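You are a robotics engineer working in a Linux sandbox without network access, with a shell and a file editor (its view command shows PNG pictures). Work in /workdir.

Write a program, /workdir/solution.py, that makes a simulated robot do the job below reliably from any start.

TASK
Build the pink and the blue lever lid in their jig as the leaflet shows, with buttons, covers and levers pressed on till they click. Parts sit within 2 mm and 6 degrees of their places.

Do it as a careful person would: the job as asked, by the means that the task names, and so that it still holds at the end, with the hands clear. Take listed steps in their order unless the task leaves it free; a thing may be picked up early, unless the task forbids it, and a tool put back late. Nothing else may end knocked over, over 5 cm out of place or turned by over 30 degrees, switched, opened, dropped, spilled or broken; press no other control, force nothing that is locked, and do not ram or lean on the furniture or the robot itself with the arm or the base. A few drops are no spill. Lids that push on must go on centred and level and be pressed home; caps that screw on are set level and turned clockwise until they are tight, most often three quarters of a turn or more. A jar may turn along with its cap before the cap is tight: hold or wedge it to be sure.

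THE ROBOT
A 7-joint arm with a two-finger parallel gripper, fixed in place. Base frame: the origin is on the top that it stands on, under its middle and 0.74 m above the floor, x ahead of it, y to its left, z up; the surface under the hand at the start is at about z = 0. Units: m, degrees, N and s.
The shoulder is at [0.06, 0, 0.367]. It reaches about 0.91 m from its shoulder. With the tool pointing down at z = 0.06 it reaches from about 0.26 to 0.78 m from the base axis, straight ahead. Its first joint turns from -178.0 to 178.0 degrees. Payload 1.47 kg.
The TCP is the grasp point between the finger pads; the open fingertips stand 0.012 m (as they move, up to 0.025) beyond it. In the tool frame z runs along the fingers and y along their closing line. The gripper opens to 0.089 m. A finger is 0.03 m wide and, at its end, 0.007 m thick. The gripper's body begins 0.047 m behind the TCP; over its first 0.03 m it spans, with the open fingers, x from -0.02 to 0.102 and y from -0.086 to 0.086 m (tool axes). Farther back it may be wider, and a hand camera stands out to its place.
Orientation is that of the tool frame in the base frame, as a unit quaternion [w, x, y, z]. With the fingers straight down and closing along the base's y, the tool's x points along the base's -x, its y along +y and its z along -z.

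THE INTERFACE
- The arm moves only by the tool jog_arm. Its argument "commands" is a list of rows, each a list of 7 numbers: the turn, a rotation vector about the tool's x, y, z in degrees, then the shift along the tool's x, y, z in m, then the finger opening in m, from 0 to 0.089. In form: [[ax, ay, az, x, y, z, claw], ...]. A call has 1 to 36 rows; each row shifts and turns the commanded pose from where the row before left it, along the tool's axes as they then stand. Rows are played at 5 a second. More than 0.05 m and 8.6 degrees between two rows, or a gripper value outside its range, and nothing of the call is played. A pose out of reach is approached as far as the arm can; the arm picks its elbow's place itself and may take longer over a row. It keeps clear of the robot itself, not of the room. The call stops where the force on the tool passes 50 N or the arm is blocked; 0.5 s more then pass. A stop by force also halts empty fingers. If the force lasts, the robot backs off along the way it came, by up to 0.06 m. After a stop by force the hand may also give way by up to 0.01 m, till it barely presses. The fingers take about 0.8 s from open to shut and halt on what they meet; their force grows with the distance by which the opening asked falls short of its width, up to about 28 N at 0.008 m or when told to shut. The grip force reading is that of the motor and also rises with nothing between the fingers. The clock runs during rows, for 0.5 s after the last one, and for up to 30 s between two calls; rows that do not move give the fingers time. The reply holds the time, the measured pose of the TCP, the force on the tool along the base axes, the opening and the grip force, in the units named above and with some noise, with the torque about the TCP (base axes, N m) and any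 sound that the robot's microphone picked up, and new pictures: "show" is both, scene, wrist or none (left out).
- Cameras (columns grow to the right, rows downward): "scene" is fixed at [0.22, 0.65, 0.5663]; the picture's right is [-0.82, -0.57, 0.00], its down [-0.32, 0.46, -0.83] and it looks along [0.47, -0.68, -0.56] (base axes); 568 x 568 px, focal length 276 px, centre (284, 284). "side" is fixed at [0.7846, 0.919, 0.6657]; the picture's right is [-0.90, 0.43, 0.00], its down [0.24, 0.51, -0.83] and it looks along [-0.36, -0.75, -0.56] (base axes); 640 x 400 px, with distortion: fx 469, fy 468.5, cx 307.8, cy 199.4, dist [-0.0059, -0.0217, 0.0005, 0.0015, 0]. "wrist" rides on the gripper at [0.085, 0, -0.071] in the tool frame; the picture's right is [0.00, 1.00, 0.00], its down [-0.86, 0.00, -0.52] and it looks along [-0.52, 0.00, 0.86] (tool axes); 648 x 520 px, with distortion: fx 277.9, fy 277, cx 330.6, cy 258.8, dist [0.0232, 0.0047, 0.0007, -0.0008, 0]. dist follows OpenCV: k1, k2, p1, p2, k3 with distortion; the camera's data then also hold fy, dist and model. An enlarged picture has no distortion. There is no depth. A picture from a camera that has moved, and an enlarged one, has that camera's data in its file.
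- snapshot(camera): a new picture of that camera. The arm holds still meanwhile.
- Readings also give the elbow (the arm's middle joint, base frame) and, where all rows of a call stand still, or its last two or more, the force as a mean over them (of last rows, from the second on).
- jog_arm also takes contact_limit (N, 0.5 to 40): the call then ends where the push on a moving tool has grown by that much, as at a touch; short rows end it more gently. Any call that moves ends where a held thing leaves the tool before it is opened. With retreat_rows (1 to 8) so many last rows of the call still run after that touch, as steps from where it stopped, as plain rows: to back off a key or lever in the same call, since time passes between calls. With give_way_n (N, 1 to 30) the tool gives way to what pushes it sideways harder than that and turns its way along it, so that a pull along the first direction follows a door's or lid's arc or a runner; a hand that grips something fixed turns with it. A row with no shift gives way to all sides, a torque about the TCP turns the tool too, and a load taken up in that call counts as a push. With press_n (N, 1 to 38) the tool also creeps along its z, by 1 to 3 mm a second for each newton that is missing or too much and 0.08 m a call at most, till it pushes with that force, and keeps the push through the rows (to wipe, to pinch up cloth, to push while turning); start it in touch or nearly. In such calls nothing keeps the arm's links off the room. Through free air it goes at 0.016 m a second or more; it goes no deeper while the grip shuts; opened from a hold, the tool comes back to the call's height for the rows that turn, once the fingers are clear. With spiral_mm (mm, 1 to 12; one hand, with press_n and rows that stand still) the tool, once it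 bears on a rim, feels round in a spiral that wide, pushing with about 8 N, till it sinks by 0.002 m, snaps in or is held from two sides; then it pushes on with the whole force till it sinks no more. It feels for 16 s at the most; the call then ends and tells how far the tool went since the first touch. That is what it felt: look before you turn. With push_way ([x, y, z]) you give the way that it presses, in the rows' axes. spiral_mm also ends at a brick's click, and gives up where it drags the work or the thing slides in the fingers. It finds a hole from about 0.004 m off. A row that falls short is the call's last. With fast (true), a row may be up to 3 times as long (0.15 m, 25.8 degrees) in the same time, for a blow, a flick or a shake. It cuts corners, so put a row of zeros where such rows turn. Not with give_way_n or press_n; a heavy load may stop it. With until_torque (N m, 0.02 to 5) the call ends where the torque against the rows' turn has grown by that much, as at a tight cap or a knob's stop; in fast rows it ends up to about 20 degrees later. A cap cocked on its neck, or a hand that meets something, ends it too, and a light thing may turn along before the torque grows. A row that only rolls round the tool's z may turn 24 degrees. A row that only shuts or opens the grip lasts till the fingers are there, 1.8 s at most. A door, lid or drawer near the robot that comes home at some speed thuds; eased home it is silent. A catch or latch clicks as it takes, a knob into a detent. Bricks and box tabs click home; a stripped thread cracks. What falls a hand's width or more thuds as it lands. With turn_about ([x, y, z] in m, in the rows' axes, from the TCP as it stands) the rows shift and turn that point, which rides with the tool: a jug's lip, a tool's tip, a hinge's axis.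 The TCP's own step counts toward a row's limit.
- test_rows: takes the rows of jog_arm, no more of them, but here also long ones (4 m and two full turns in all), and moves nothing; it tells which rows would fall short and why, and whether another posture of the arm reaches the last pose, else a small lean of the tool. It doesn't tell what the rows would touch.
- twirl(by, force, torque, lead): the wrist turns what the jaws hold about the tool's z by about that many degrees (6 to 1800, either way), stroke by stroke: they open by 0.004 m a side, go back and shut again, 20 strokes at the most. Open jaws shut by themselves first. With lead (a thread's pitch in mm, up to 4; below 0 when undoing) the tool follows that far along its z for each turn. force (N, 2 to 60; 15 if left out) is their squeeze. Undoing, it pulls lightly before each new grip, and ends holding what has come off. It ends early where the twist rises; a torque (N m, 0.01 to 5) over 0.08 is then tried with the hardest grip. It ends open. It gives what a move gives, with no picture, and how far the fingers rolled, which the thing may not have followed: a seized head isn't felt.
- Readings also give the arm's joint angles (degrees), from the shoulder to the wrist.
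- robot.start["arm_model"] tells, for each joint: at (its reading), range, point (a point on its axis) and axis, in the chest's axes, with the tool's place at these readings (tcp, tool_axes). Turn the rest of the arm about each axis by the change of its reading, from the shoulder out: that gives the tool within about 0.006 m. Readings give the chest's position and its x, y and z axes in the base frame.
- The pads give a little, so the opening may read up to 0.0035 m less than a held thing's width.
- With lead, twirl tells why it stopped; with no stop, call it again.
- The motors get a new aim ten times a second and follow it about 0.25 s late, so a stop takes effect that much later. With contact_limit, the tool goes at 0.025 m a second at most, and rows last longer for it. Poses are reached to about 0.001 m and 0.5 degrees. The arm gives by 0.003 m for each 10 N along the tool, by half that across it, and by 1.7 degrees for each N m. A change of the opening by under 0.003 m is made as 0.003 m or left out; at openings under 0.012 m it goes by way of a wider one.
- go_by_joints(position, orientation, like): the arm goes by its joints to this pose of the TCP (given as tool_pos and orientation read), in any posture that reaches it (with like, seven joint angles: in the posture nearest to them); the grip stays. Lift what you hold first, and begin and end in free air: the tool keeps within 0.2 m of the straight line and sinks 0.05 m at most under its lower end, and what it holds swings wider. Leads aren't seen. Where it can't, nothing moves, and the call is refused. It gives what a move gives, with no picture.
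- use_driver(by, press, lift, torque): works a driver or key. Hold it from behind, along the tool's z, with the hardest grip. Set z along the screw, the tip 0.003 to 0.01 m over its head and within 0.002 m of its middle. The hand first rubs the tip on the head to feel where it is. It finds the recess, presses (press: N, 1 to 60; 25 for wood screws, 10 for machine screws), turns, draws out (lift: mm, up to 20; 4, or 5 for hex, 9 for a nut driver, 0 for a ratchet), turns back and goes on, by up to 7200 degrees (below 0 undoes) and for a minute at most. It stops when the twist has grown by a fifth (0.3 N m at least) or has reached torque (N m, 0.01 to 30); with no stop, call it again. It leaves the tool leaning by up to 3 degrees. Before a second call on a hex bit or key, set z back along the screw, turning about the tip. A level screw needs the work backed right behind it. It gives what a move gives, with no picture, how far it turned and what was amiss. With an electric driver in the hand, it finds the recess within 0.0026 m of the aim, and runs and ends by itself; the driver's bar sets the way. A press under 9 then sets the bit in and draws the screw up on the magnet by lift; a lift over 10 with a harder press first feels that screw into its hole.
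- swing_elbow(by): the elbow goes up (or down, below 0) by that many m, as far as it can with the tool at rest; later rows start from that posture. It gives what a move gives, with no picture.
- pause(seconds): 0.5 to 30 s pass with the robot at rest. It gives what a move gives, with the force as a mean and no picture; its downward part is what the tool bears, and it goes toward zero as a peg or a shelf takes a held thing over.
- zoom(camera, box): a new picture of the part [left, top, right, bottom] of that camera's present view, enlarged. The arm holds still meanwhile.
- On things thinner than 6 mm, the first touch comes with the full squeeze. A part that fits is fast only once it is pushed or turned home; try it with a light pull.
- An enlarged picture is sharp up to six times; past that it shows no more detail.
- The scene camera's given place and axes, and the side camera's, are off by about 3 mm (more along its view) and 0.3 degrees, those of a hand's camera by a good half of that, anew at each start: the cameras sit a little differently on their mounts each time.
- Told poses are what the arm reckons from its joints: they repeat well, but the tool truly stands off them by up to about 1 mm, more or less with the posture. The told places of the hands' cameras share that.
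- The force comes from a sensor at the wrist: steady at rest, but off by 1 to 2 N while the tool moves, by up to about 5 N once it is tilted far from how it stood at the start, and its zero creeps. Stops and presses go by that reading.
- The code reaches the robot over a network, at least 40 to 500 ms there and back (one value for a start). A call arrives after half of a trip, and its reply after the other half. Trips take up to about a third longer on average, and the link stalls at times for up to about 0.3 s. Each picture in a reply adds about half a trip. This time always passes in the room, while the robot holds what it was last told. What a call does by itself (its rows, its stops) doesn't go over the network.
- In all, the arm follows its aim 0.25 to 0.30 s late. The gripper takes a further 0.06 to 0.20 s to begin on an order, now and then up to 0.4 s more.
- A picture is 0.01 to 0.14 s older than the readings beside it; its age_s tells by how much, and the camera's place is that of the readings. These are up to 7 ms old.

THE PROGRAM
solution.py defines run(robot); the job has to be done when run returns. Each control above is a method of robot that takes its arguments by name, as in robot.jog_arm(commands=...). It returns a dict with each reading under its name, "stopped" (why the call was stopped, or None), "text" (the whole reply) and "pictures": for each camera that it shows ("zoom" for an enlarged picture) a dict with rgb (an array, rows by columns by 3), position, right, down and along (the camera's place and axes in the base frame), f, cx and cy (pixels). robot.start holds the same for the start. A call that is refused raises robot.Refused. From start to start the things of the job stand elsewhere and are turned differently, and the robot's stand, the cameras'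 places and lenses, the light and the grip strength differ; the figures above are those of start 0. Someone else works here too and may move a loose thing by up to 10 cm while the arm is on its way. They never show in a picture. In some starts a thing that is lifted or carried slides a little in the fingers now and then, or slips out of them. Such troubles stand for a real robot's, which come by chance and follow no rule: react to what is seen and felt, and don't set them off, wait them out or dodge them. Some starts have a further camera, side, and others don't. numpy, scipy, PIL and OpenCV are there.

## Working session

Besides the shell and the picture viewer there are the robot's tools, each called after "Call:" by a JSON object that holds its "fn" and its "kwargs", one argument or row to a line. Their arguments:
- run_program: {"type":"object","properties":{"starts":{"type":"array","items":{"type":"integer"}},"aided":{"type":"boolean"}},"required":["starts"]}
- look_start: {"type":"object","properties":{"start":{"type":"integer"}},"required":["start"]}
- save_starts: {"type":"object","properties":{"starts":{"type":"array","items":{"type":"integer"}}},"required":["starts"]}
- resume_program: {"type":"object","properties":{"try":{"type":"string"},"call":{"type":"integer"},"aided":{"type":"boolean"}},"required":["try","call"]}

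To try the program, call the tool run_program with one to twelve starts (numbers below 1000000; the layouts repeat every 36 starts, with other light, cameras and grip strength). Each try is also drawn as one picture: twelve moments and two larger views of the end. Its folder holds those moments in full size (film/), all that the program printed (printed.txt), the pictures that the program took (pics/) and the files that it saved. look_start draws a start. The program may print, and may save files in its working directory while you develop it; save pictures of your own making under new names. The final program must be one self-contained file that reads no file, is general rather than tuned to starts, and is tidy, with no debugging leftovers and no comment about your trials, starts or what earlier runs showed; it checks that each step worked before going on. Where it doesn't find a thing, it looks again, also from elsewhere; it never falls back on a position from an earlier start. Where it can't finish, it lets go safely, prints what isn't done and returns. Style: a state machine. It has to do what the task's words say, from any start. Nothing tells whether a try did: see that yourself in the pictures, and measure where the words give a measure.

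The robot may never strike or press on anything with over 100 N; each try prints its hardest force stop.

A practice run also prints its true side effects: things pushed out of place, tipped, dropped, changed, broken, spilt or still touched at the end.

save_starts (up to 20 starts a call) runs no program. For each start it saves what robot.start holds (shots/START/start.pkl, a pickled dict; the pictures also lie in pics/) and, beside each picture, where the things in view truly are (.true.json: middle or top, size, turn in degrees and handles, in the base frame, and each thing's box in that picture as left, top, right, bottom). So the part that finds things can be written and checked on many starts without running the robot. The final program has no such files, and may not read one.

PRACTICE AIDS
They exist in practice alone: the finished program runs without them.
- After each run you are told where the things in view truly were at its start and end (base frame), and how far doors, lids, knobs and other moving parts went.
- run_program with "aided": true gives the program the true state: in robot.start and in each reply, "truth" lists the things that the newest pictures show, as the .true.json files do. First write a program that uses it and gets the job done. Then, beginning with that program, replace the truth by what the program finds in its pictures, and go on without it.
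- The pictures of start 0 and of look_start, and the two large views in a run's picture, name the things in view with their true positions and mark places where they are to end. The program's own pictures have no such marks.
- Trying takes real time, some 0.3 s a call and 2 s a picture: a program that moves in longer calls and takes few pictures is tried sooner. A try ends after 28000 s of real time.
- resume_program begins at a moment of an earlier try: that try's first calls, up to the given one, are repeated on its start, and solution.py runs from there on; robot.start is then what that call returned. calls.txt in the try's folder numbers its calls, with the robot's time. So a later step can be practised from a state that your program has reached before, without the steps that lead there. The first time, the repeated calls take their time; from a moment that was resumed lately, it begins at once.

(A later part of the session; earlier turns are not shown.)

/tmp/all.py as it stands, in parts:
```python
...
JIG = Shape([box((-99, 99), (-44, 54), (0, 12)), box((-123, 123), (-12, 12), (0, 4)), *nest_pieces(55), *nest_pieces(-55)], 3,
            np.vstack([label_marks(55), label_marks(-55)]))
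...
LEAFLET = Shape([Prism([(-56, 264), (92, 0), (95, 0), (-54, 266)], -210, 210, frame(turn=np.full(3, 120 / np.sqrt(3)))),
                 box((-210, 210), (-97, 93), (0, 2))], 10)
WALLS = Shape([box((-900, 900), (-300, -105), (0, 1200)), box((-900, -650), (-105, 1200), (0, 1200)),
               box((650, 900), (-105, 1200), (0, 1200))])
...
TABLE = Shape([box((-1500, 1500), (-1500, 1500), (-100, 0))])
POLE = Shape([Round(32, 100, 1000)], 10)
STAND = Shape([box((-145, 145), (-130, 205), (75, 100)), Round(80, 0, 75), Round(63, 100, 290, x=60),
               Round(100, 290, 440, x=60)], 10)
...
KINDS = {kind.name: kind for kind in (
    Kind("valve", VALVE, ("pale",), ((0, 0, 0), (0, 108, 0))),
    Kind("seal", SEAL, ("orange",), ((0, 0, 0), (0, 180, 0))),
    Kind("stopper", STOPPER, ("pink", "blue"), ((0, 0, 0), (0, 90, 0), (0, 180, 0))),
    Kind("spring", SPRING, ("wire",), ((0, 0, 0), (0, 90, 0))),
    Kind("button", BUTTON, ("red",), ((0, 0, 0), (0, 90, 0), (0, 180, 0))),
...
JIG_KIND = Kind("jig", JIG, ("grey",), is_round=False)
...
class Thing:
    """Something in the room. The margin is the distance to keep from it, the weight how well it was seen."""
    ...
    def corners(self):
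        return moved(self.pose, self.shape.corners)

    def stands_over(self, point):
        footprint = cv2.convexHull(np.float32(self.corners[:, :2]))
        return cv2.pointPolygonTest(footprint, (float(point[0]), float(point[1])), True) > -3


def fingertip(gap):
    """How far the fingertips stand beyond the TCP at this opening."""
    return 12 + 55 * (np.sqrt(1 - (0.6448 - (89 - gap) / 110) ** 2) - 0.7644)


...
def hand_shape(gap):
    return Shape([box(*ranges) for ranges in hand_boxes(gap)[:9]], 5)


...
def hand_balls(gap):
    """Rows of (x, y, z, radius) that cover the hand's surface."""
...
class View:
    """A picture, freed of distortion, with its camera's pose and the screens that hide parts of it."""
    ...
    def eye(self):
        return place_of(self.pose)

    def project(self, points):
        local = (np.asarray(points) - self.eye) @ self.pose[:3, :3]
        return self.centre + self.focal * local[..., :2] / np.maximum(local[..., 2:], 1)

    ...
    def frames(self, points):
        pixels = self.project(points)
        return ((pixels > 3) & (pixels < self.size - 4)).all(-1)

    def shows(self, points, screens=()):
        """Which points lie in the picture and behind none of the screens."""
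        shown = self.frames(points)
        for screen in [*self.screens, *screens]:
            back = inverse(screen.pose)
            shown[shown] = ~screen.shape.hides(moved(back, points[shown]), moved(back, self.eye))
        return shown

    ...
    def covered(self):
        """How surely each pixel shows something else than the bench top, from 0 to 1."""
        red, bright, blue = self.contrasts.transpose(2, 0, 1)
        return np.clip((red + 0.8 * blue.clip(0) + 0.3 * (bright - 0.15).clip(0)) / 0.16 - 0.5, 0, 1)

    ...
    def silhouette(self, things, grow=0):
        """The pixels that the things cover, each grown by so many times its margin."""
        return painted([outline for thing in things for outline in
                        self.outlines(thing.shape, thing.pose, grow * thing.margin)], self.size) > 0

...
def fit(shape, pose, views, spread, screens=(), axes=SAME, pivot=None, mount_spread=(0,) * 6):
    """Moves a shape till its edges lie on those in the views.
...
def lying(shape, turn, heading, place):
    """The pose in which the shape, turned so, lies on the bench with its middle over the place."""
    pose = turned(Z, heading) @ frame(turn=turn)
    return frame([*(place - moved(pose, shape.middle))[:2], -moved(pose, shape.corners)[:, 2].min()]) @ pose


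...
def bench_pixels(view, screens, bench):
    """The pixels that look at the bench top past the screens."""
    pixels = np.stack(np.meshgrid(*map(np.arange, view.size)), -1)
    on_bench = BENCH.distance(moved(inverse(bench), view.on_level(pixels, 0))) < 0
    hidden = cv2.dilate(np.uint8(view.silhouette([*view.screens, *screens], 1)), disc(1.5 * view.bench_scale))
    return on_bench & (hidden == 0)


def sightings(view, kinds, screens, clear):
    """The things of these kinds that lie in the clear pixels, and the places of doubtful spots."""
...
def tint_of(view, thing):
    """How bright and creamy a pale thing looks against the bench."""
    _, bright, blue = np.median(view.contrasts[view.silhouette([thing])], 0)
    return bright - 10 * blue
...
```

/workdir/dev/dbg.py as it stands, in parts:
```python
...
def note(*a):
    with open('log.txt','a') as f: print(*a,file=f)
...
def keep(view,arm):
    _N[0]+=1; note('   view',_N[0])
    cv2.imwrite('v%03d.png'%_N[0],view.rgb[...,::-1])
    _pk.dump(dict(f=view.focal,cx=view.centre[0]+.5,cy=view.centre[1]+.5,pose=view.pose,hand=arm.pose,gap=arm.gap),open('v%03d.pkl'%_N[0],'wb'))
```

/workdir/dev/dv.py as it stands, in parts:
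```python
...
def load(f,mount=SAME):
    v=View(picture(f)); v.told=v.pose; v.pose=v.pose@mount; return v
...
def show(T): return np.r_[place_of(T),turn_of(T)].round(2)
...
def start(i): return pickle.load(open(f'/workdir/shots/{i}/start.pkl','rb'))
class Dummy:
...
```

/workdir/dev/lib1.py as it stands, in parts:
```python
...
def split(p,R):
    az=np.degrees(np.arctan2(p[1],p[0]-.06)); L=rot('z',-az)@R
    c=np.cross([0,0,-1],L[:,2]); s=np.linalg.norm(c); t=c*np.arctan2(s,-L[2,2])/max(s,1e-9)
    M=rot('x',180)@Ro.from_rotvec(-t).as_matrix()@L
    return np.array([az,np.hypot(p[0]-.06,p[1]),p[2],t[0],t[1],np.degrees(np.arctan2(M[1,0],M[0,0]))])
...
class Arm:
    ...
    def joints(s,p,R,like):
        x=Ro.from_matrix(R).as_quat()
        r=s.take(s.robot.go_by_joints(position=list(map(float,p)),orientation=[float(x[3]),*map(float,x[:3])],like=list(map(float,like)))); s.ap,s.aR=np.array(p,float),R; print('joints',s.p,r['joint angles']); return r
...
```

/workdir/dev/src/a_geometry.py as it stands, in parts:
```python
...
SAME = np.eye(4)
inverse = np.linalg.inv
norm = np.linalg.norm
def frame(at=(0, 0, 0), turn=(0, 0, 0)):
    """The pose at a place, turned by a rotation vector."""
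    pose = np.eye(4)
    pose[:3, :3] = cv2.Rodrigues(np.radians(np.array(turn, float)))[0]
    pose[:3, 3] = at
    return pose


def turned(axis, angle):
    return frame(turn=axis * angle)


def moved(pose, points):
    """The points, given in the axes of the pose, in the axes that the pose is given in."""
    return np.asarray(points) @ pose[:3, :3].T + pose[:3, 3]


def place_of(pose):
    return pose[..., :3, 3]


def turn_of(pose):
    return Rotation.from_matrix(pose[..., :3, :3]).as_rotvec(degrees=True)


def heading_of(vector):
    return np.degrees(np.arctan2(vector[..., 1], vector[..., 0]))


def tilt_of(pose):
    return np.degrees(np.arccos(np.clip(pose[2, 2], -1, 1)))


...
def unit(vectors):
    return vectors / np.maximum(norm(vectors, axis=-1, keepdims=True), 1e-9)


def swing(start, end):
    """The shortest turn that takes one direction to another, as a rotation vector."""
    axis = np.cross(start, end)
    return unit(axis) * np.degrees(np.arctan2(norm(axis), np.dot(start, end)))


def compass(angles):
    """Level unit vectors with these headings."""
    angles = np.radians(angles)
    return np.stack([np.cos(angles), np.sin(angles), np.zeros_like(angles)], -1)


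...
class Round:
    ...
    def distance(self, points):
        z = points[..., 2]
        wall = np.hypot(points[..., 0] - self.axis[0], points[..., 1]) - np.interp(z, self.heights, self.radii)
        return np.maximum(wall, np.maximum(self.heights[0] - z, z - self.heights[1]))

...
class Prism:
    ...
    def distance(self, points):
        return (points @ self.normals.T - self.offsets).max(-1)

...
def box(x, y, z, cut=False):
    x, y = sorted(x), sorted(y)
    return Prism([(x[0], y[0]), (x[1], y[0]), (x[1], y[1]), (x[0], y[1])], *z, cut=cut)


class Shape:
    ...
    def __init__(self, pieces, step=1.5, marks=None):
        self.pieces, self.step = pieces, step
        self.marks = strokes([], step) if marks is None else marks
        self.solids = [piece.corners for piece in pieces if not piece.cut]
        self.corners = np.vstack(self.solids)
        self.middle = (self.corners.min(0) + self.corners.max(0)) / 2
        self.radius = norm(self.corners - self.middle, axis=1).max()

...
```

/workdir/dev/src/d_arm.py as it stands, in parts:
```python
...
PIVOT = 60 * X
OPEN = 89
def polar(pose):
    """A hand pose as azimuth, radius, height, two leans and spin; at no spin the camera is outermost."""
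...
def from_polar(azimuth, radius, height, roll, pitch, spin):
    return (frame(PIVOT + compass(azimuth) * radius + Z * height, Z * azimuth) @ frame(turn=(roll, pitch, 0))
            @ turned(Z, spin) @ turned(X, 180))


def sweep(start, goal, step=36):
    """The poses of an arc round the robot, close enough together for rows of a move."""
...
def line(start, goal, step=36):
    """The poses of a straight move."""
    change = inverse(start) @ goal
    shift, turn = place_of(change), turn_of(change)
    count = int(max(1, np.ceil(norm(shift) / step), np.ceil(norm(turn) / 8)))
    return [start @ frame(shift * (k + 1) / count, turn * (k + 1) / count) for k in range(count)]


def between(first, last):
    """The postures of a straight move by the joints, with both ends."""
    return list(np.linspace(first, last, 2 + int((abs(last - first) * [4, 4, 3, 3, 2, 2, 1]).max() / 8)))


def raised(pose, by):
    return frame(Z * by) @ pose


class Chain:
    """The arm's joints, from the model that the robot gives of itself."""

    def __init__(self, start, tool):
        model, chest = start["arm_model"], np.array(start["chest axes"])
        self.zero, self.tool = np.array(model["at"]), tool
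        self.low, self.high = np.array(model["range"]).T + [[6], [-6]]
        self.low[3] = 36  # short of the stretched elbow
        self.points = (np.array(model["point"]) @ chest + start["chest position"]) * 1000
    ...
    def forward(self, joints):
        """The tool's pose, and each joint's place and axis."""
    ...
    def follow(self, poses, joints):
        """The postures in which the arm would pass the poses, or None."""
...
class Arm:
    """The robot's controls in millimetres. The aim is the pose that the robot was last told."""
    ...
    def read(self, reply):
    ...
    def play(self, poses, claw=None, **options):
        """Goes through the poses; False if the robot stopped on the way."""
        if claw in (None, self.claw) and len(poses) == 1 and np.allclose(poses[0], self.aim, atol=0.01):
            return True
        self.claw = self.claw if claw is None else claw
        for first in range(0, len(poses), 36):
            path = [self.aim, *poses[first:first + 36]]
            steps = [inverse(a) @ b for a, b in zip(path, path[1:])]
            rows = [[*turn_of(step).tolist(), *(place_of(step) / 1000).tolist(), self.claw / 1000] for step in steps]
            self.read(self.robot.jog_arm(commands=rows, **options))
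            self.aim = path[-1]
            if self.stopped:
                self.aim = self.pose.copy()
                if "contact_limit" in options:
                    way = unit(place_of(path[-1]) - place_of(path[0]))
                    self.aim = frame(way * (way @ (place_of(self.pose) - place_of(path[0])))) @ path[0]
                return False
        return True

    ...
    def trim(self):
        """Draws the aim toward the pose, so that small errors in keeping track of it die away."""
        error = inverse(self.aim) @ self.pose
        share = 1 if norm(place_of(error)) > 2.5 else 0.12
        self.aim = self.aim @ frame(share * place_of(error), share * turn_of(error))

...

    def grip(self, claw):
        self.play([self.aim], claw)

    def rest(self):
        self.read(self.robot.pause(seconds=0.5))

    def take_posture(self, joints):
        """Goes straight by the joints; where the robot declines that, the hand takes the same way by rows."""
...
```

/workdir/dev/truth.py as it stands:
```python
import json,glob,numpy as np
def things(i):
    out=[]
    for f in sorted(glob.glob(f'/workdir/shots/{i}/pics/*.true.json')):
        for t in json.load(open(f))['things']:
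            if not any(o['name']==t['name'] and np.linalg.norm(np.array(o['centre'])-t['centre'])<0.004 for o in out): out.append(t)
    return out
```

```bash
cd /workdir/dev; python3 - <<'E'
def sub(f,a,b,n=1):
    s=open(f).read(); assert s.count(a)>=1,(f,a); open(f,'w').write(s.replace(a,b) if n==0 else s.replace(a,b,n))
f='src/d_arm.py'
sub(f,'''        if claw in (None, self.claw) and len(poses) == 1 and np.allclose(poses[0], self.aim, atol=0.01):
            return True
''','')
sub(f,'''    def grip(self, claw):''','''    def centre(self, goal, within):
        """Overdrives the aim sideways till the hand, whose joints stick a little, stands over the goal."""
        for _ in range(4):
            error = place_of(goal - self.pose) * (1, 1, 0)
            if norm(error) > within:
                self.play([frame(0.7 * error) @ self.aim])

    def grip(self, claw):''')
sub(f,'''def raised(pose, by):
    return frame(Z * by) @ pose
''','''def raised(pose, by):
    return frame(Z * by) @ pose


def backed(pose, by):
    return pose @ frame(-Z * by)


def agree(first, second, shift, turn):
    change = inverse(first) @ second
    return norm(place_of(change)) < shift and norm(turn_of(change)) < turn
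''')
E
cat > src/f_moving.py <<'E'
# ------------------------------------------------------------------ moving

class Trouble(Exception):
    """A step did not go as it should."""


class NoWay(Trouble):
    """There is no free way to a pose; nothing has moved."""


class Room:
    """The things that are known to be there: those that stay, and those that lie loose on the bench."""

    def __init__(self):
        self.table = Thing("table", TABLE, SAME, 0)
        self.stand = Thing("stand", STAND, SAME, 4)
        self.fixed = [self.table, self.stand, Thing("pole", POLE, frame((-100, 163, 0)), 5)]
        self.loose = []

    def named(self, name):
        return [thing for thing in self.loose if thing.name == name]

    def screens(self, *but):
        return [thing for thing in self.fixed if thing not in but and thing.name not in ("table", "walls")]

    def clearance(self, balls, but=()):
        """How far the balls are from the things, beyond their margins; 40 at most."""
        points, radii = balls[:, :3], balls[:, 3]
        middle = points.mean(0)
        reach = (norm(points - middle, axis=1) + radii).max()
        least = 40
        for thing in self.fixed + self.loose:
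            limit = thing.shape.radius + thing.margin + least
            if thing not in but and norm(thing.middle - middle) < limit + reach:
                local = moved(inverse(thing.pose), points)
                near = thing.shape.bounds.distance(local) - radii < thing.margin + least
                if near.any():
                    least = min(least, (thing.shape.distance(local[near]) - radii[near]).min() - thing.margin)
        return least


class Pilot:
    """Plans and makes the moves that keep clear of the room. The load is a thing whose pose is that in the hand."""
    CRUISE = 12
    TOP = 330

    def __init__(self, arm, room):
        self.arm, self.room = arm, room
        self.load = None

    def hand_clearance(self, pose, gap, but=(), load=None):
        balls = hand_balls(round(gap))
        if load:
            balls = np.vstack([balls, np.c_[load.corners, np.zeros(len(load.shape.corners))]])
        return self.room.clearance(np.c_[moved(pose, balls[:, :3]), balls[:, 3]], but)

    def arm_clearance(self, joints):
        return self.room.clearance(self.arm.chain.balls(joints), [self.room.stand])

    def reaches(self, *poses):
        postures = (self.arm.chain.plain(pose) for pose in poses)
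        return all(joints is not None and abs(joints[6]) < 162 and self.arm_clearance(joints) > 3 for joints in postures)

    def passable(self, postures, gap):
        """Whether the way is free; toward its ends the hand may come closer than while cruising."""
        poses = [self.arm.chain.forward(joints)[0] for joints in postures]
        gone = np.r_[0, np.cumsum(norm(np.diff(place_of(np.array(poses)), axis=0), axis=1))]
        first, last = (self.hand_clearance(pose, gap, load=self.load) - 1.5 for pose in (poses[0], poses[-1]))
        needs = np.minimum(self.CRUISE, np.minimum(first + 0.1 * gone, last + 0.1 * (gone[-1] - gone)))
        least = min(0, self.arm_clearance(postures[0]) - 3)
        return (all(self.hand_clearance(pose, gap, load=self.load) >= need for pose, need in zip(poses, needs))
                and all(self.arm_clearance(joints) >= least for joints in postures))

    def route(self, goal, gap):
        """The lowest way to the goal, as poses that lead up, postures that lead across and poses that lead down."""
        chain, aim = self.arm.chain, self.arm.aim
        ends = polar(aim), polar(goal)
        if (abs(ends[1] - ends[0]) < [10, 120, 120, 20, 20, 45]).all():
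            postures = chain.follow([aim, *line(aim, goal, 12)], self.arm.joints)
            if postures and self.passable(postures, gap):
                return line(aim, goal), [], []
        level = max(ends[0][2], ends[1][2], 75)
        heights = [*sorted({min(level + rise, max(level, self.TOP)) for rise in (0, 30, 70, 130, 330)}), 150]
        for height, (near, far), upright in product(heights, ((0, 999), (300, 580), (390, 400), (280, 290)), (False, True)):
            first, last = (from_polar(azimuth, np.clip(radius, near, far), height, *np.array(lean) * (not upright), spin)
                           for azimuth, radius, _, *lean, spin in ends)
            up = chain.follow([aim, *sweep(aim, first, 18)], self.arm.joints)
            posture = chain.plain(last) if up else None
            down = posture is not None and chain.follow(sweep(last, goal, 18), posture)
            if down and self.passable(up + between(up[-1], posture) + down, gap):
                across = np.linspace(up[-1], posture, 2 + int(abs(posture - up[-1])[0] / 70))[1:]
                return sweep(aim, first), across, sweep(last, goal)
        raise NoWay("there is no free way for the arm")

    def travel(self, goal, claw=None):
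        """Goes to the goal, with the fingers at this opening."""
        arm = self.arm
        up, across, down = self.route(goal, max(arm.gap, claw or 0))
        up = [] if claw in (None, arm.claw) and agree(arm.aim, up[-1], 1, 1) else up
        arrived = arm.play(up, claw) and all(arm.take_posture(joints) for joints in across)
        if not (arrived and (agree(arm.aim, goal, 1, 1) or arm.play(down))):
            raise Trouble(f"the arm {arm.stopped}")
        arm.trim()


class Eye:
    """The hand's camera."""

    def __init__(self, robot, arm):
        self.robot, self.arm = robot, arm
        self.plain = View(robot.start["pictures"]["wrist"])
        self.mount = inverse(arm.pose) @ self.plain.pose

    def preview(self, pose):
        """The plain view's geometry with the hand in this pose."""
        self.plain.pose = pose @ self.mount
        return self.plain

    def take(self, window):
        """An enlarged picture of the window, taken at rest."""
        self.arm.rest()
        picture = self.robot.zoom(camera="wrist", box=[int(side) for side in window])["pictures"]["zoom"]
        hand = Thing("hand", hand_shape(round(self.arm.gap)), self.arm.pose)
        view = View(picture, self.arm.pose @ self.mount, [hand])
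        keep(view, self.arm)  #dbg
        return view

    def look(self, points):
        """A picture that just holds the points."""
        plain = self.preview(self.arm.pose)
        pixels = plain.project(points)
        size = plain.size * np.clip((np.ptp(pixels, axis=0) / plain.size).max(), 1 / 6, 0.98)
        corner = np.clip((pixels.min(0) + pixels.max(0) - size) / 2, 1, plain.size - size - 1)
        return self.take([*corner, *(corner + size)])

    def look_round(self, place, radius):
        return self.look(place + radius * compass(np.arange(0, 360, 30)))
E
cat > src/g_scouting.py <<'E'
# ---------------------------------------------------------------- scouting

Outlook = namedtuple("Outlook", "pose window shown")


class Scout:
    """Looks over the bench and keeps the room's list of loose things up to date."""
    WINDOWS = {300: (168, 20, 492, 280), 210: (116, 2, 544, 345)}  # by the hand's height

    def __init__(self, pilot, eye, leaflet):
        self.pilot, self.room, self.eye, self.leaflet = pilot, pilot.room, eye, leaflet
        self.kinds = [JIG_KIND]
        grid = moved(leaflet.pose, np.array(list(product(range(-570, 571, 30), range(-70, 621, 30), [0]))))
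        free = (LEAFLET.distance(moved(inverse(leaflet.pose), grid)) > 12) & (STAND.distance(grid + 85 * Z) > 0)
        self.spots = grid[free & (norm(grid - PIVOT, axis=1) < 850)]
        self.outlooks = list(self.find_outlooks())

    def find_outlooks(self):
        azimuths = heading_of(self.spots.mean(0) - PIVOT) + np.arange(-105, 106, 15)
        for azimuth, radius, height, spin in product(azimuths, (230, 300, 380, 470, 560, 650), self.WINDOWS,
                                                     (0, -80, 80, -150, 150)):
            pose, window = from_polar(azimuth, radius, height, 0, 0, spin), self.WINDOWS[height]
            view = self.eye.preview(pose)
            pixels = view.project(self.spots)
            shown = ((pixels > np.add(window[:2], 14)) & (pixels < (window[2] - 14, min(window[3] - 14, 290)))).all(1)
            if shown.any() and self.pilot.hand_clearance(pose, OPEN) > 12:
                shown[shown] = view.shows(self.spots[shown] + 4 * Z, self.room.screens())
                yield Outlook(pose, window, shown)

    def search(self, found, focus=None):
        """Looks from one outlook after another till found() holds. Without a focus it first covers the whole bench."""
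        weights = np.ones(len(self.spots))
        if focus is not None:
            weights = 0.03 + np.exp(-norm((self.spots - focus)[:, :2], axis=1) / 90)
        outlooks, pictures = list(self.outlooks), 0
        while outlooks and pictures < 36:
            here = polar(self.pilot.arm.aim)
            efforts = 1 + abs(np.array([polar(outlook.pose) for outlook in outlooks]) - here) @ [0.01, 0, 0, 0, 0, 0.001]
            gains = np.array([weights[outlook.shown].sum() for outlook in outlooks])
            if found() and (focus is not None or gains.max() < 25):
                return
            outlook = outlooks.pop((gains / efforts).argmax())
            try:
                if not self.pilot.reaches(outlook.pose):
                    continue
                self.pilot.travel(outlook.pose, OPEN)
            except NoWay:
                continue
            pictures += 1
            _, doubts = self.register(self.eye.take(outlook.window))
            weights[outlook.shown] *= 0.02
            for doubt in doubts[:3]:
                if not found() and not any(thing.stands_over(doubt) for thing in self.room.loose):
                    self.register(self.eye.look_round(doubt, 40 + max(kind.shape.radius for kind in self.kinds)))
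        if not found():
            raise Trouble("not everything could be found")

    def register(self, view):
        """Takes in what the view shows; gives the things seen and the doubtful places."""
        found = fit(LEAFLET, self.leaflet.pose, [view], (4, 4, 0, 0, 0, 0.8), self.room.screens(self.leaflet))
        if found.seen > 350 and found.support > 0.5:
            self.leaflet.pose, self.leaflet.margin = found.pose, 5
        screens = self.room.screens()
        clear = bench_pixels(view, screens, self.leaflet.pose)
        things, doubts = sightings(view, self.kinds, screens, clear)
        known = [old for old in self.room.loose if not self.is_gone(old, view, clear)]
        fresh = []
        for thing in things:
            same = [old for old in known if (old.name == "rest") == (thing.name == "rest")
                    and (old.stands_over(thing.middle) or thing.stands_over(old.middle))]
            if thing.name == "lever":
                thing.tints = [tint_of(view, thing), *(tint for old in same for tint in old.tints)]
            if all(thing.weight > 0.7 * old.weight for old in same):
                known = [old for old in known if old not in same]
                fresh.append(thing)
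        self.room.loose = known + fresh
        note('  seen', *(f'{t.name} {t.colour} {show(t.pose)} {t.info} w{t.weight:.1f}{"" if t in fresh else " (old)"};' for t in things), 'doubts', *(d[:2].round() for d in doubts))  #dbg
        return things, doubts

    @staticmethod
    def is_gone(thing, view, clear):
        """Whether the view shows bare bench where the thing was."""
        if not view.frames(thing.corners).all():
            return False
        pixels = view.silhouette([thing])
        return clear[pixels].mean() > 0.7 and view.covered[pixels & clear].mean() < 0.15
E
cat > src/h_holding.py <<'E'
# ----------------------------------------------------------------- holding

# Where the pads take a part, its width there, how far the fingertips reach below that point, and the headings of
# the closing line, all in the part's axes. A part is built in with its first grip; the other is for turning it over.
Grip = namedtuple("Grip", "centre width reach headings")
ALL_ROUND = range(0, 360, 15)
GRIPS = {"valve": [Grip(34 * Z, 7, 10, ALL_ROUND)],
         "seal": [Grip(7.5 * Z, 14, 3, ALL_ROUND), Grip(1.5 * Z, 34, 3, ALL_ROUND)],
         "stopper": [Grip(18 * Z, 51, 6, ALL_ROUND)],
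         "spring": [Grip(10 * Z, 12.5, 4, ALL_ROUND)],
         "button": [Grip(5.5 * Z, 14, 3, ALL_ROUND)],
         "cover": [Grip(15 * Z, 60, 5, [heading for heading in ALL_ROUND if 40 < heading % 180 < 140])],
         "lever": [Grip(4.6 * Z - 27 * X, 17.8, 2.2, (90, 270)), Grip(2 * Z, 65.8, 5, (0, 180))]}
HOVER = 60

# The hand's pose on the part, the part's pose in the hand, and the opening with which the fingers come down.
Hold = namedtuple("Hold", "pose held grip opening cost")


def hand_turn(heading, lean):
    """The hand pointing down with its closing line along the heading; a lean above zero lifts the camera."""
    return turned(Z, heading + 90) @ turned(X, 180) @ turned(Y, lean)


def hand_at(point, heading, lean, gap, reach):
    """The pose in which the pads meet at the point, with their lowest corner so far below it."""
    sine, cosine = np.sin(np.radians(abs(lean))), np.cos(np.radians(lean))
    inset = min(15, reach / 2 / sine) if lean else 15
    pad = (np.sign(lean) * (inset - 15), 0, fingertip(gap) - (reach - inset * sine) / cosine)
    return frame(point) @ hand_turn(heading, lean) @ frame(np.negative(pad))


def askew(held):
    """By how much a part's axis is off that of the hand."""
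    return 180 - tilt_of(held)


class Planner:
    """Chooses how to take parts and how to put them down."""
    LEANS = (0, 14, -14, 28, -28, 40, 50)

    def __init__(self, pilot):
        self.pilot, self.room = pilot, pilot.room

    def wrist_effort(self, pose):
        return abs(polar(pose)[5] - polar(self.pilot.arm.aim)[5]) / 90

    def rough_holds(self, part, shunned):
        """The ways to take the part, heeding nothing else in the room."""
        for grip in GRIPS[part.name]:
            centre = moved(part.pose, grip.centre)
            for axis in compass(np.array(grip.headings)) @ part.pose[:3, :3].T:
                if abs(axis[2]) > (0.13 if KINDS[part.name].is_round else 0.55):
                    continue
                levelled = frame(centre, swing(axis, unit(axis * (1, 1, 0)))) @ frame(-centre) @ part.pose
                for lean, (spare, rise) in product(self.LEANS, ((14, 0), (7, 0), (7, 2))):
                    pose = hand_at(centre + Z * rise, heading_of(axis), lean, grip.width, min(grip.reach, centre[2] - 2))
                    held = inverse(pose) @ levelled
                    cost = (0.1 * abs(lean) + 0.2 * askew(held) + (14 - spare) / 3 + rise + self.wrist_effort(pose)
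                            + 8 * (grip is not GRIPS[part.name][0]) + 10 * sum(agree(pose, bad, 25, 25) for bad in shunned))
                    yield Hold(pose, held, grip, grip.width + spare, cost)

    def clearance(self, hold, part, but):
        """The least clearance of the hand on its way down to the part."""
        pads = moved(inverse(hold.held), hand_balls(round(hold.opening))[:, :3])
        fingers = moved(inverse(hold.held), hand_balls(round(hold.grip.width) + 3)[:, :3])
        if min(part.shape.distance(pads).min(), part.shape.distance(fingers).min()) < 0.3:
            return -1
        but = [part, self.room.table, *but]
        least = self.pilot.hand_clearance(hold.pose, hold.grip.width, but)
        for back in (0, 20, 40, HOVER):
            if least > 0:
                least = min(least, self.pilot.hand_clearance(backed(hold.pose, back), hold.opening, but))
        return least

    def holds(self, part, shunned=(), but=()):
        """The free holds within the arm's reach, the best first. A tight fit adds to a hold's cost."""
        rough, waiting = sorted(self.rough_holds(part, shunned), key=lambda hold: -hold.cost), []
        while rough or waiting:
            if waiting and not (rough and rough[-1].cost < waiting[-1].cost):
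                hold = waiting.pop()
                if self.pilot.reaches(hold.pose, backed(hold.pose, HOVER)):
                    yield hold
            else:
                hold = rough.pop()
                clearance = self.clearance(hold, part, but)
                if clearance > 0:
                    waiting.append(hold._replace(cost=hold.cost + max(0, 6 - clearance)))
                    waiting.sort(key=lambda hold: -hold.cost)

    def placing(self, name, held, seat):
        """The part's pose, turned about its axis if it is round, in which the hand can bring it to its seat, or None."""
        gap = GRIPS[name][0].width + 7
        seats = [seat @ turned(Z, spin) for spin in (ALL_ROUND if KINDS[name].is_round else [0])]
        for seat in sorted(seats, key=lambda seat: self.wrist_effort(seat @ inverse(held))):
            poses = [raised(seat @ inverse(held), by) for by in (1, 25, 55)]
            if all(self.pilot.hand_clearance(pose, gap) > 0 for pose in poses) and self.pilot.reaches(poses[0], poses[-1]):
                return seat
        return None

    def plan(self, part, seat, shunned):
        """A hold, and whether it lets the part go straight to its seat; else it has to be set down and taken anew."""
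        best = None
        for hold in self.holds(part, shunned):
            best = best or hold
            if seat is None or hold.cost > best.cost + 6:
                break
            if hold.grip is GRIPS[part.name][0] and askew(hold.held) < 17 and self.placing(part.name, hold.held, seat) is not None:
                return hold, True
        return best, False

    def blocker(self, part):
        """A loose part without which this one could be taken, or None."""
        near = [thing for thing in self.room.loose if thing is not part and thing.name in GRIPS
                and norm(thing.middle - part.middle) < 150]
        near.sort(key=lambda thing: norm(thing.middle - part.middle))
        return next((thing for thing in near if next(self.holds(part, but=[thing]), None)), None)

    def restings(self, load, opening, spots):
        """Poses that stand the load on a free spot, as upright as the hand can turn it."""
        lean = np.clip(np.degrees(np.arctan2(load.pose[0, 2], -load.pose[2, 2])), -35, 50)
        spots = spots[abs(norm(spots - PIVOT, axis=1) - 450) < 150]
        for spot in sorted(spots, key=lambda spot: norm(spot - place_of(self.pilot.arm.aim))):
            if self.room.clearance(np.array([[*(spot + 10 * Z), load.shape.radius + 40]]), [self.room.table]) > 0:
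                for spin in sorted((-90, 90, -45, 45), key=lambda spin: (-abs(spin), abs(spin - polar(self.pilot.arm.aim)[5]))):
                    turn = hand_turn(heading_of(spot - PIVOT) + spin - 90, lean)
                    low = min(moved(turn, load.corners)[:, 2].min(), moved(turn, hand_balls(round(opening))[:, :3])[:, 2].min() - 1)
                    pose = frame((spot - moved(turn, load.middle)) * (1, 1, 0) - Z * low) @ turn
                    if (all(self.pilot.hand_clearance(backed(pose, back), opening, [self.room.table]) > 8 for back in (0, HOVER))
                            and self.pilot.reaches(pose, backed(pose, HOVER))):
                        yield pose
E
python3 - <<'E'
def sub(f,a,b,n=1):
    s=open(f).read(); assert s.count(a)>=1,(f,a); open(f,'w').write(s.replace(a,b) if n==0 else s.replace(a,b,n))
sub('/workdir/dev/src/a_geometry.py','''        self.middle = (self.corners.min(0) + self.corners.max(0)) / 2
''','''        self.bounds = box(*zip(self.corners.min(0), self.corners.max(0)))
        self.middle = self.bounds.corners.mean(0)
''')
E
cat > t10.py <<'E'
from dv import *
from truth import things
LL=pickle.load(open('leaflets.pkl','rb')); J=pickle.load(open('jigs.pkl','rb'))
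for i in map(int,sys.argv[1:]):
    arm=Arm(Dummy(i)); room=Room(); pilot=Pilot(arm,room); pl=Planner(pilot)
    L=LL[i]; L=getattr(L,'pose',L)
    jig=J.get(i,L@frame((0,310,0)))
    room.fixed+=[Thing('leaflet',LEAFLET,L,5),Thing('walls',WALLS,L,10),Thing('jig',JIG,jig,.8)]
    for t in things(i):
        n=t['name'].split()[-1]
        if n in KINDS:
            room.loose.append(Thing(n,KINDS[n].shape,lying(KINDS[n].shape,KINDS[n].lies[0],t['yaw'],np.array(t['centre'])*1000)))
    nest=jig@frame((55,0,0),Z*-90); t0=time.time(); out=[]
    for p in list(room.loose):
        seat=nest@frame({'valve':(0,0,12),'seal':(0,0,16.3),'stopper':(0,0,20),'spring':(0,0,39),'button':(0,0,50),'cover':(0,0,38.5),'lever':(-20,0,61.5)}[p.name])
        t=time.time(); h,d=pl.plan(p,seat,[])
        if h is None: out.append(f'{p.name} {p.middle.round()} NONE blocker {getattr(pl.blocker(p),"name",None)}')
        elif not d or h.cost>5: out.append(f'{p.name} {p.middle[:2].round()} {"direct" if d else "ASIDE"} lean{askew(h.held):.0f} sp{h.opening-h.grip.width:.0f} c{h.cost:.1f} {time.time()-t:.1f}s')
    print(i,'%.1fs'%(time.time()-t0),*out,sep=' | ')
E
python3 t10.py $(seq 0 17)
```

```text
0 | 18.5s | spring [729. 387.] ASIDE lean28 sp14 c8.4 6.7s | cover [762. 223.] ASIDE lean50 sp14 c20.5 2.1s
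1 | 14.5s | spring [442. 711.] ASIDE lean28 sp14 c9.5 6.1s
2 | 7.8s
3 | 7.6s | spring [279.  43.] direct lean14 sp14 c5.1 0.6s | button [845.  64.   6.] NONE blocker None
4 | 9.2s | valve [ 104. -164.] direct lean14 sp14 c5.4 0.4s | lever [ 265. -368.] direct lean5 sp14 c5.4 0.1s
5 | 12.8s | valve [ 173. -104.] ASIDE lean28 sp14 c10.4 2.0s | spring [185.  79.] ASIDE lean28 sp14 c11.4 2.1s
6 | 11.1s | seal [436. 236.] direct lean0 sp7 c8.6 2.1s | seal [239. -59.] ASIDE lean14 sp14 c5.6 5.2s | button [734. 110.   6.] NONE blocker None
7 | 9.8s | seal [ 308. -433.] direct lean0 sp7 c6.0 1.5s | button [189. -51.] ASIDE lean28 sp14 c13.2 2.2s
8 | 15.3s | seal [425. 696.] ASIDE lean28 sp14 c8.5 8.2s
9 | 10.6s | spring [ 366. -325.] direct lean14 sp14 c9.2 0.7s
10 | 9.1s | seal [426. 246.] ASIDE lean14 sp14 c5.3 2.5s | spring [162.  12.] ASIDE lean28 sp7 c18.5 1.2s | cover [732. 321.] direct lean14 sp14 c5.2 0.6s | lever [226. -70.] ASIDE lean33 sp14 c11.3 0.5s
11 | 8.4s | seal [345.  14.] direct lean0 sp7 c9.2 2.5s | cover [222. -65.] direct lean14 sp14 c6.1 0.4s | lever [372.  -3.] direct lean9 sp14 c9.3 0.2s
12 | 23.2s | seal [303.  16.   6.] NONE blocker None | spring [195.  -7.] ASIDE lean28 sp14 c9.7 1.7s
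13 | 15.8s | seal [665. 521.] ASIDE lean28 sp14 c8.8 9.1s | seal [177.  25.] ASIDE lean28 sp14 c12.1 2.5s | lever [717. 320.   4.] NONE blocker None | cover [262.   1.] direct lean14 sp14 c5.7 0.8s
14 | 8.3s | lever [ 474. -113.] direct lean5 sp14 c8.3 0.1s
15 | 8.7s
16 | 12.3s | seal [618. 462.] ASIDE lean14 sp14 c5.0 5.1s | lever [229. 114.   4.] NONE blocker None
17 | 9.5s | seal [708. 310.] ASIDE lean14 sp14 c4.2 5.5s
```

```bash
cd /workdir/dev; cat > t11.py <<'E'
from dv import *
from truth import things
LL=pickle.load(open('leaflets.pkl','rb')); J=pickle.load(open('jigs.pkl','rb'))
for i,name,at in ((3,'button',(845,64)),(13,'lever',(717,320)),(6,'button',(734,110)),(0,'cover',(762,223)),(10,'seal',(426,246))):
    arm=Arm(Dummy(i)); room=Room(); pilot=Pilot(arm,room); pl=Planner(pilot)
    L=LL[i]; L=getattr(L,'pose',L)
    jig=J.get(i,L@frame((0,310,0)))
    room.fixed+=[Thing('leaflet',LEAFLET,L,5),Thing('walls',WALLS,L,10),Thing('jig',JIG,jig,.8)]
    for t in things(i):
        n=t['name'].split()[-1]
        if n in KINDS:
            room.loose.append(Thing(n,KINDS[n].shape,lying(KINDS[n].shape,KINDS[n].lies[0],t['yaw'],np.array(t['centre'])*1000)))
    p=min(room.named(name),key=lambda t:norm(t.middle[:2]-at))
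    print(i,name,'in leaflet frame',moved(inverse(L),p.middle).round(),'leaflet',show(L),'heading',heading_of(p.pose[:3,0]),'az',heading_of(p.middle-PIVOT), 'robot in L',moved(inverse(L),PIVOT).round())
    n=0
    for h in sorted(pl.rough_holds(p,[]),key=lambda h:h.cost):
        if h.opening-h.grip.width<14: continue
        c=pl.clearance(h,p,[]); js=[arm.chain.plain(q) for q in (h.pose,backed(h.pose,60))]
        if js[0] is not None and n<14:
            n+=1
            worst=min([t for t in room.fixed+room.loose if t not in (p,room.table)],key=lambda t:pilot.hand_clearance(h.pose,h.opening,[o for o in room.fixed+room.loose if o is not t]))
            print('   ',polar(h.pose).round(),'w',h.grip.width,'clear %.1f'%c,worst.name,[None if j is None else (j.round(),round(pilot.arm_clearance(j))) for j in js[:1]],js[1] is not None)
E
python3 t11.py 2>&1 | sed 's/array//g' | cut -c1-200
```

```text
3 button in leaflet frame [263.  28.   6.] leaflet [ 675.57 -139.31    0.      0.      0.     44.16] heading 88.0 az 4.660939538835575 robot in L [-345.  529.    0.]
    [  5. 787.  32.  -3. -28. 173.] w 14 clear -10.0 leaflet [(([   6.,   77.,   -1.,   55.,   -7.,   21., -167.]), 21)] True
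    [  5. 787.  32. -10. -26. 158.] w 14 clear -9.0 leaflet [(([   8.,   78.,   -3.,   50.,  -19.,   27., -141.]), 31)] True
    [  5. 787.  32. -17. -22. 143.] w 14 clear -8.8 leaflet [(([   9.,   84.,   -3.,   39.,  -24.,   39., -122.]), 37)] True
    [  5. 787.  32.  17. -22.  38.] w 14 clear -10.1 leaflet [(([ -0.,  85.,   3.,  36.,  24.,  41., -59.]), -26)] True
    [  5. 787.  32.  11. -26.  23.] w 14 clear -10.0 leaflet [(([  1.,  79.,   3.,  49.,  19.,  28., -42.]), -9)] True
    [  5. 787.  32.   4. -28.   8.] w 14 clear -9.5 leaflet [(([  3.,  77.,   2.,  55.,   8.,  21., -17.]), 7)] True
    [  5. 787.  32.  -3. -28.  -7.] w 14 clear -10.0 leaflet [(([ 6., 77., -1., 55., -7., 21., 13.]), 21)] True
    [  5. 787.  32. -10. -26. -22.] w 14 clear -9.0 leaflet [(([  8.,  78.,  -3.,  50., -18.,  27.,  39.]), 31)] True
    [  5. 787.  32. -17. -22. -37.] w 14 clear -8.8 leaflet [(([  9.,  84.,  -3.,  39., -24.,  39.,  58.]), 37)] True
    [   5.  787.   32.   17.  -22. -142.] w 14 clear -10.3 leaflet [(([ -0.,  85.,   3.,  36.,  24.,  40., 121.]), -26)] True
    [   5.  787.   32.   11.  -26. -157.] w 14 clear -10.0 leaflet [(([  2.,  79.,   3.,  49.,  19.,  28., 138.]), -9)] True
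    [   5.  787.   32.    4.  -28. -172.] w 14 clear -9.5 leaflet [(([  4.,  77.,   2.,  55.,   8.,  21., 164.]), 7)] True
    [  4. 784.  31.  25. -31.  39.] w 14 clear -10.3 leaflet [(([ -3.,  78.,   8.,  52.,  46.,  28., -84.]), -34)] True
    [  5. 783.  31.  16. -37.  23.] w 14 clear -9.9 leaflet [(([ -2.,  75.,  12.,  61.,  43.,  12., -70.]), -10)] True
13 lever in leaflet frame [293.  74.   4.] leaflet [571.27  55.37   0.     0.     0.    47.  ] heading 9.0 az 25.968972162033054 robot in L [-389.  336.    0.]
    [ 27. 705.  27.   0.  -0. 162.] w 17.8 clear -3.0 leaflet [(([  27.,   75.,   -0.,   46.,   -0.,   58., -162.]), 35)] True
    [ 27. 705.  27.  -0.   0. -18.] w 17.8 clear -3.0 leaflet [(([27., 76., -0., 46., -0., 58., 18.]), 35)] True
    [ 27. 709.  30.  -4. -13. 162.] w 17.8 clear -2.9 leaflet [(([  28.,   64.,   -1.,   73.,   -7.,   30., -156.]), 40)] True
    [ 27. 709.  30.  -4. -13. -18.] w 17.8 clear -2.9 leaflet [(([28., 64., -1., 72., -7., 30., 24.]), 40)] True
    [ 27. 705.  32.  -8. -27. 162.] w 17.8 clear -3.7 leaflet [(([  32.,   60.,   -7.,   87.,  -25.,    8., -135.]), 40)] True
    [ 27. 705.  32.  -8. -27. -18.] w 17.8 clear -3.0 leaflet [(([ 32.,  60.,  -7.,  87., -25.,   8.,  45.]), 40)] True
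    [ 27. 700.  31. -12. -38. -18.] w 17.8 clear -1.2 leaflet [(([ 49.,  66., -30.,  93., -27., -12.,  64.]), 40)] True
    [ 27. 696.  30. -15. -48. -18.] w 17.8 clear -7.4 cover [(([ 60.,  74., -37.,  98.,   2., -24.,  49.]), 40)] True
    [ 26. 731.  26.  27.  -8.  73.] w 65.8 clear -9.5 leaflet [(([ 18.,  82.,   4.,  38.,  29.,  58., -96.]), -39)] True
    [  26.  731.   26.   27.   -8. -107.] w 65.8 clear -9.5 leaflet [(([18., 82.,  4., 38., 29., 58., 84.]), -39)] True
    [ 26. 730.  27.  38. -12.  73.] w 65.8 clear -10.2 leaflet [(([  14.,   85.,    5.,   37.,   40.,   61., -106.]), -64)] True
6 button in leaflet frame [235.  66.   6.] leaflet [ 614.05 -103.22    0.      0.      0.     44.92] heading -35.0 az 9.269222093401172 robot in L [-319.  464.    0.]
    [   9.  683.   27.    0.    0. -164.] w 14 clear -9.6 leaflet [(([  9.,  68.,   0.,  61.,   0.,  51., 164.]), 14)] True
    [   9.  683.   27.    0.    0. -149.] w 14 clear -10.1 leaflet [(([  9.,  68.,   0.,  61.,   0.,  51., 149.]), 14)] True
    [   9.  683.   27.    0.    0. -134.] w 14 clear -9.6 leaflet [(([  9.,  68.,   0.,  61.,   0.,  51., 134.]), 14)] True
    [   9.  683.   27.    0.    0. -119.] w 14 clear -10.2 leaflet [(([  9.,  68.,   0.,  61.,   0.,  51., 119.]), 14)] True
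    [   9.  683.   27.    0.    0. -104.] w 14 clear -10.1 leaflet [(([  9.,  68.,   0.,  61.,   0.,  51., 104.]), 14)] True
    [  9. 683.  27.  -0.   0. -89.] w 14 clear -10.1 leaflet [(([ 9., 68.,  0., 61.,  0., 51., 89.]), 14)] True
    [  9. 683.  27.  -0.   0. -74.] w 14 clear -10.2 leaflet [(([ 9., 68.,  0., 61.,  0., 51., 74.]), 14)] True
    [  9. 683.  27.  -0.   0. -59.] w 14 clear -10.2 leaflet [(([ 9., 68.,  0., 61.,  0., 51., 59.]), 14)] True
    [  9. 683.  27.  -0.   0. -44.] w 14 clear -9.8 leaflet [(([ 9., 68.,  0., 61.,  0., 51., 44.]), 14)] True
    [  9. 683.  27.  -0.   0. -29.] w 14 clear -9.3 leaflet [(([ 9., 68.,  0., 61.,  0., 51., 29.]), 14)] True
    [  9. 683.  27.  -0.   0. -14.] w 14 clear -10.1 leaflet [(([ 9., 68.,  0., 61.,  0., 51., 14.]), 14)] True
    [  9. 683.  27.  -0.  -0.   1.] w 14 clear -9.7 leaflet [(([ 9., 68., -0., 61.,  0., 51., -1.]), 14)] True
    [  9. 683.  27.  -0.  -0.  16.] w 14 clear -9.6 leaflet [(([  9.,  68.,  -0.,  61.,  -0.,  51., -16.]), 14)] True
    [  9. 683.  27.  -0.  -0.  31.] w 14 clear -10.1 leaflet [(([  9.,  68.,  -0.,  61.,  -0.,  51., -31.]), 14)] True
0 cover in leaflet frame [285.  47.  13.] leaflet [592.64 -10.96   0.     0.     0.    44.77] heading -172.0 az 17.6231694300278 robot in L [-370.  383.    0.]
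    [  18.  739.   34.    5.  -13. -160.] w 60 clear -9.5 leaflet [(([ 16.,  71.,   1.,  58.,   7.,  38., 153.]), 0)] True
    [  18.  739.   34.    8.  -11. -145.] w 60 clear -9.9 leaflet [(([ 15.,  73.,   1.,  54.,  11.,  43., 135.]), -8)] True
    [ 18. 739.  34. -11.  -8. -55.] w 60 clear -7.8 leaflet [(([ 21.,  78.,  -2.,  44., -13.,  52.,  66.]), 30)] True
    [ 18. 739.  34.  -9. -11. -40.] w 60 clear -6.4 leaflet [(([ 20.,  74.,  -1.,  52., -11.,  44.,  50.]), 27)] True
    [ 18. 739.  34.  -6. -13. -25.] w 60 clear -7.5 leaflet [(([19., 71., -1., 57., -8., 39., 32.]), 23)] True
    [ 18. 739.  34.  -2. -14. -10.] w 60 clear -9.4 leaflet [(([18., 70., -0., 60., -3., 36., 13.]), 17)] True
    [ 18. 739.  34.   1. -14.   5.] w 60 clear -9.2 leaflet [(([17., 70.,  0., 60.,  2., 36., -7.]), 9)] True
    [ 18. 739.  34.   5. -13.  20.] w 60 clear -10.1 leaflet [(([ 16.,  71.,   1.,  58.,   7.,  38., -27.]), 0)] True
    [ 18. 739.  34.   8. -11.  35.] w 60 clear -9.8 leaflet [(([ 15.,  73.,   1.,  54.,  11.,  43., -45.]), -8)] True
    [ 18. 739.  34. -11.  -8. 125.] w 60 clear -7.8 leaflet [(([  21.,   78.,   -2.,   44.,  -13.,   52., -114.]), 30)] True
    [ 18. 739.  34.  -9. -11. 140.] w 60 clear -6.4 leaflet [(([  20.,   74.,   -1.,   52.,  -11.,   44., -130.]), 27)] True
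    [ 18. 739.  34.  -6. -13. 155.] w 60 clear -7.5 leaflet [(([  19.,   71.,   -1.,   57.,   -8.,   39., -148.]), 23)] True
    [ 18. 739.  34.  -2. -14. 170.] w 60 clear -9.4 leaflet [(([  18.,   70.,   -0.,   60.,   -3.,   36., -167.]), 17)] True
    [  18.  739.   35.   10.  -26. -160.] w 60 clear -10.2 leaflet [(([ 14.,  65.,   5.,  75.,  24.,  15., 135.]), -2)] True
10 seal in leaflet frame [ 65. 255.   6.] leaflet [562.99  20.89   0.     0.     0.    45.66] heading -69.0 az 33.90627698844215 robot in L [-366.  345.    0.]
    [ 34. 441.  29.   0.  -0. 137.] w 14 clear -5.1 jig [(([  34.,   32.,   -0.,  133.,   -0.,   15., -137.]), 40)] True
    [ 34. 441.  29.   0.  -0. 152.] w 14 clear -5.2 jig [(([  34.,   32.,   -0.,  133.,   -0.,   15., -152.]), 40)] True
    [ 34. 441.  29.   0.  -0. 122.] w 14 clear -3.7 jig [(([  34.,   32.,   -0.,  133.,   -0.,   15., -122.]), 40)] True
    [ 34. 441.  29.   0.  -0. 167.] w 14 clear -3.8 jig [(([  34.,   32.,    0.,  133.,    0.,   15., -167.]), 40)] True
    [ 34. 441.  29.   0.  -0. 107.] w 14 clear -1.0 jig [(([  34.,   32.,   -0.,  133.,   -0.,   15., -107.]), 40)] True
    [ 34. 441.  29.   0.  -0.  92.] w 14 clear -1.9 jig [(([ 34.,  32.,  -0., 133.,  -0.,  15., -92.]), 40)] True
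    [ 34. 441.  29.  -0.  -0.  77.] w 14 clear -4.3 jig [(([ 34.,  32.,  -0., 133.,  -0.,  15., -77.]), 40)] True
    [ 34. 441.  29.  -0.  -0.  62.] w 14 clear -5.3 jig [(([ 34.,  32.,  -0., 133.,  -0.,  15., -62.]), 40)] True
    [ 34. 441.  29.  -0.  -0.  47.] w 14 clear -4.9 jig [(([ 34.,  32.,  -0., 133.,  -0.,  15., -47.]), 40)] True
    [ 34. 441.  29.  -0.  -0.  32.] w 14 clear -3.1 jig [(([ 34.,  32.,  -0., 133.,  -0.,  15., -32.]), 40)] True
    [ 34. 441.  29.  -0.  -0.  17.] w 14 clear -0.1 jig [(([ 34.,  32.,  -0., 133.,  -0.,  15., -17.]), 40)] True
    [ 34. 441.  29.  -0.  -0.   2.] w 14 clear -1.1 jig [(([ 34.,  32.,  -0., 133.,  -0.,  15.,  -2.]), 40)] True
    [ 34. 441.  29.  -0.   0. -13.] w 14 clear -3.8 jig [(([ 34.,  32.,   0., 133.,   0.,  15.,  13.]), 40)] True
    [ 34. 441.  29.  -0.   0. -28.] w 14 clear -5.2 jig [(([ 34.,  32.,   0., 133.,   0.,  15.,  28.]), 40)] True
```

```bash
cd /workdir/dev; python3 - <<'E'
from dv import *
for i in (0,3):
    arm=Arm(Dummy(i)); c=arm.chain
    print(c.low,c.high)
    T,P,A=c.forward(np.zeros(7)); print(T.round(3)); print(np.c_[P,A].round(3))
E
```

```text
[-169. -110. -169.   36. -169.  -89. -169.] [169. 112. 169. 175. 169. 172. 169.]
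[[  -1.     -0.     -0.    -41.17]
 [   0.     -1.      0.     -0.04]
 [  -0.      0.      1.   1249.18]
 [   0.      0.      0.      1.  ]]
[[  60.1    -0.11  366.9     0.      0.      1.  ]
 [  60.1    -0.11  366.9     0.      1.      0.  ]
 [  60.13   -0.12  659.98    0.     -0.      1.  ]
 [ 112.59   -0.11  659.95    0.      1.     -0.  ]
 [  35.07   -0.09 1002.48    0.     -0.      1.  ]
 [  35.07   -0.09 1002.48    0.      1.      0.  ]
 [ -40.98   -0.14 1099.58    0.     -0.      1.  ]]
[-169. -110. -169.   36. -169.  -89. -169.] [169. 112. 169. 175. 169. 172. 169.]
[[  -1.     -0.      0.    -40.93]
 [   0.     -1.     -0.     -0.05]
 [   0.     -0.      1.   1249.17]
 [   0.      0.      0.      1.  ]]
[[  60.     -0.11  367.      0.      0.      1.  ]
 [  60.     -0.11  367.      0.      1.      0.  ]
 [  60.01   -0.12  660.03   -0.      0.      1.  ]
 [ 112.53   -0.07  660.04    0.      1.     -0.  ]
 [  35.04   -0.08 1002.53    0.      0.      1.  ]
 [  35.04   -0.08 1002.53    0.      1.     -0.  ]
 [ -40.98   -0.05 1099.57    0.     -0.      1.  ]]
```

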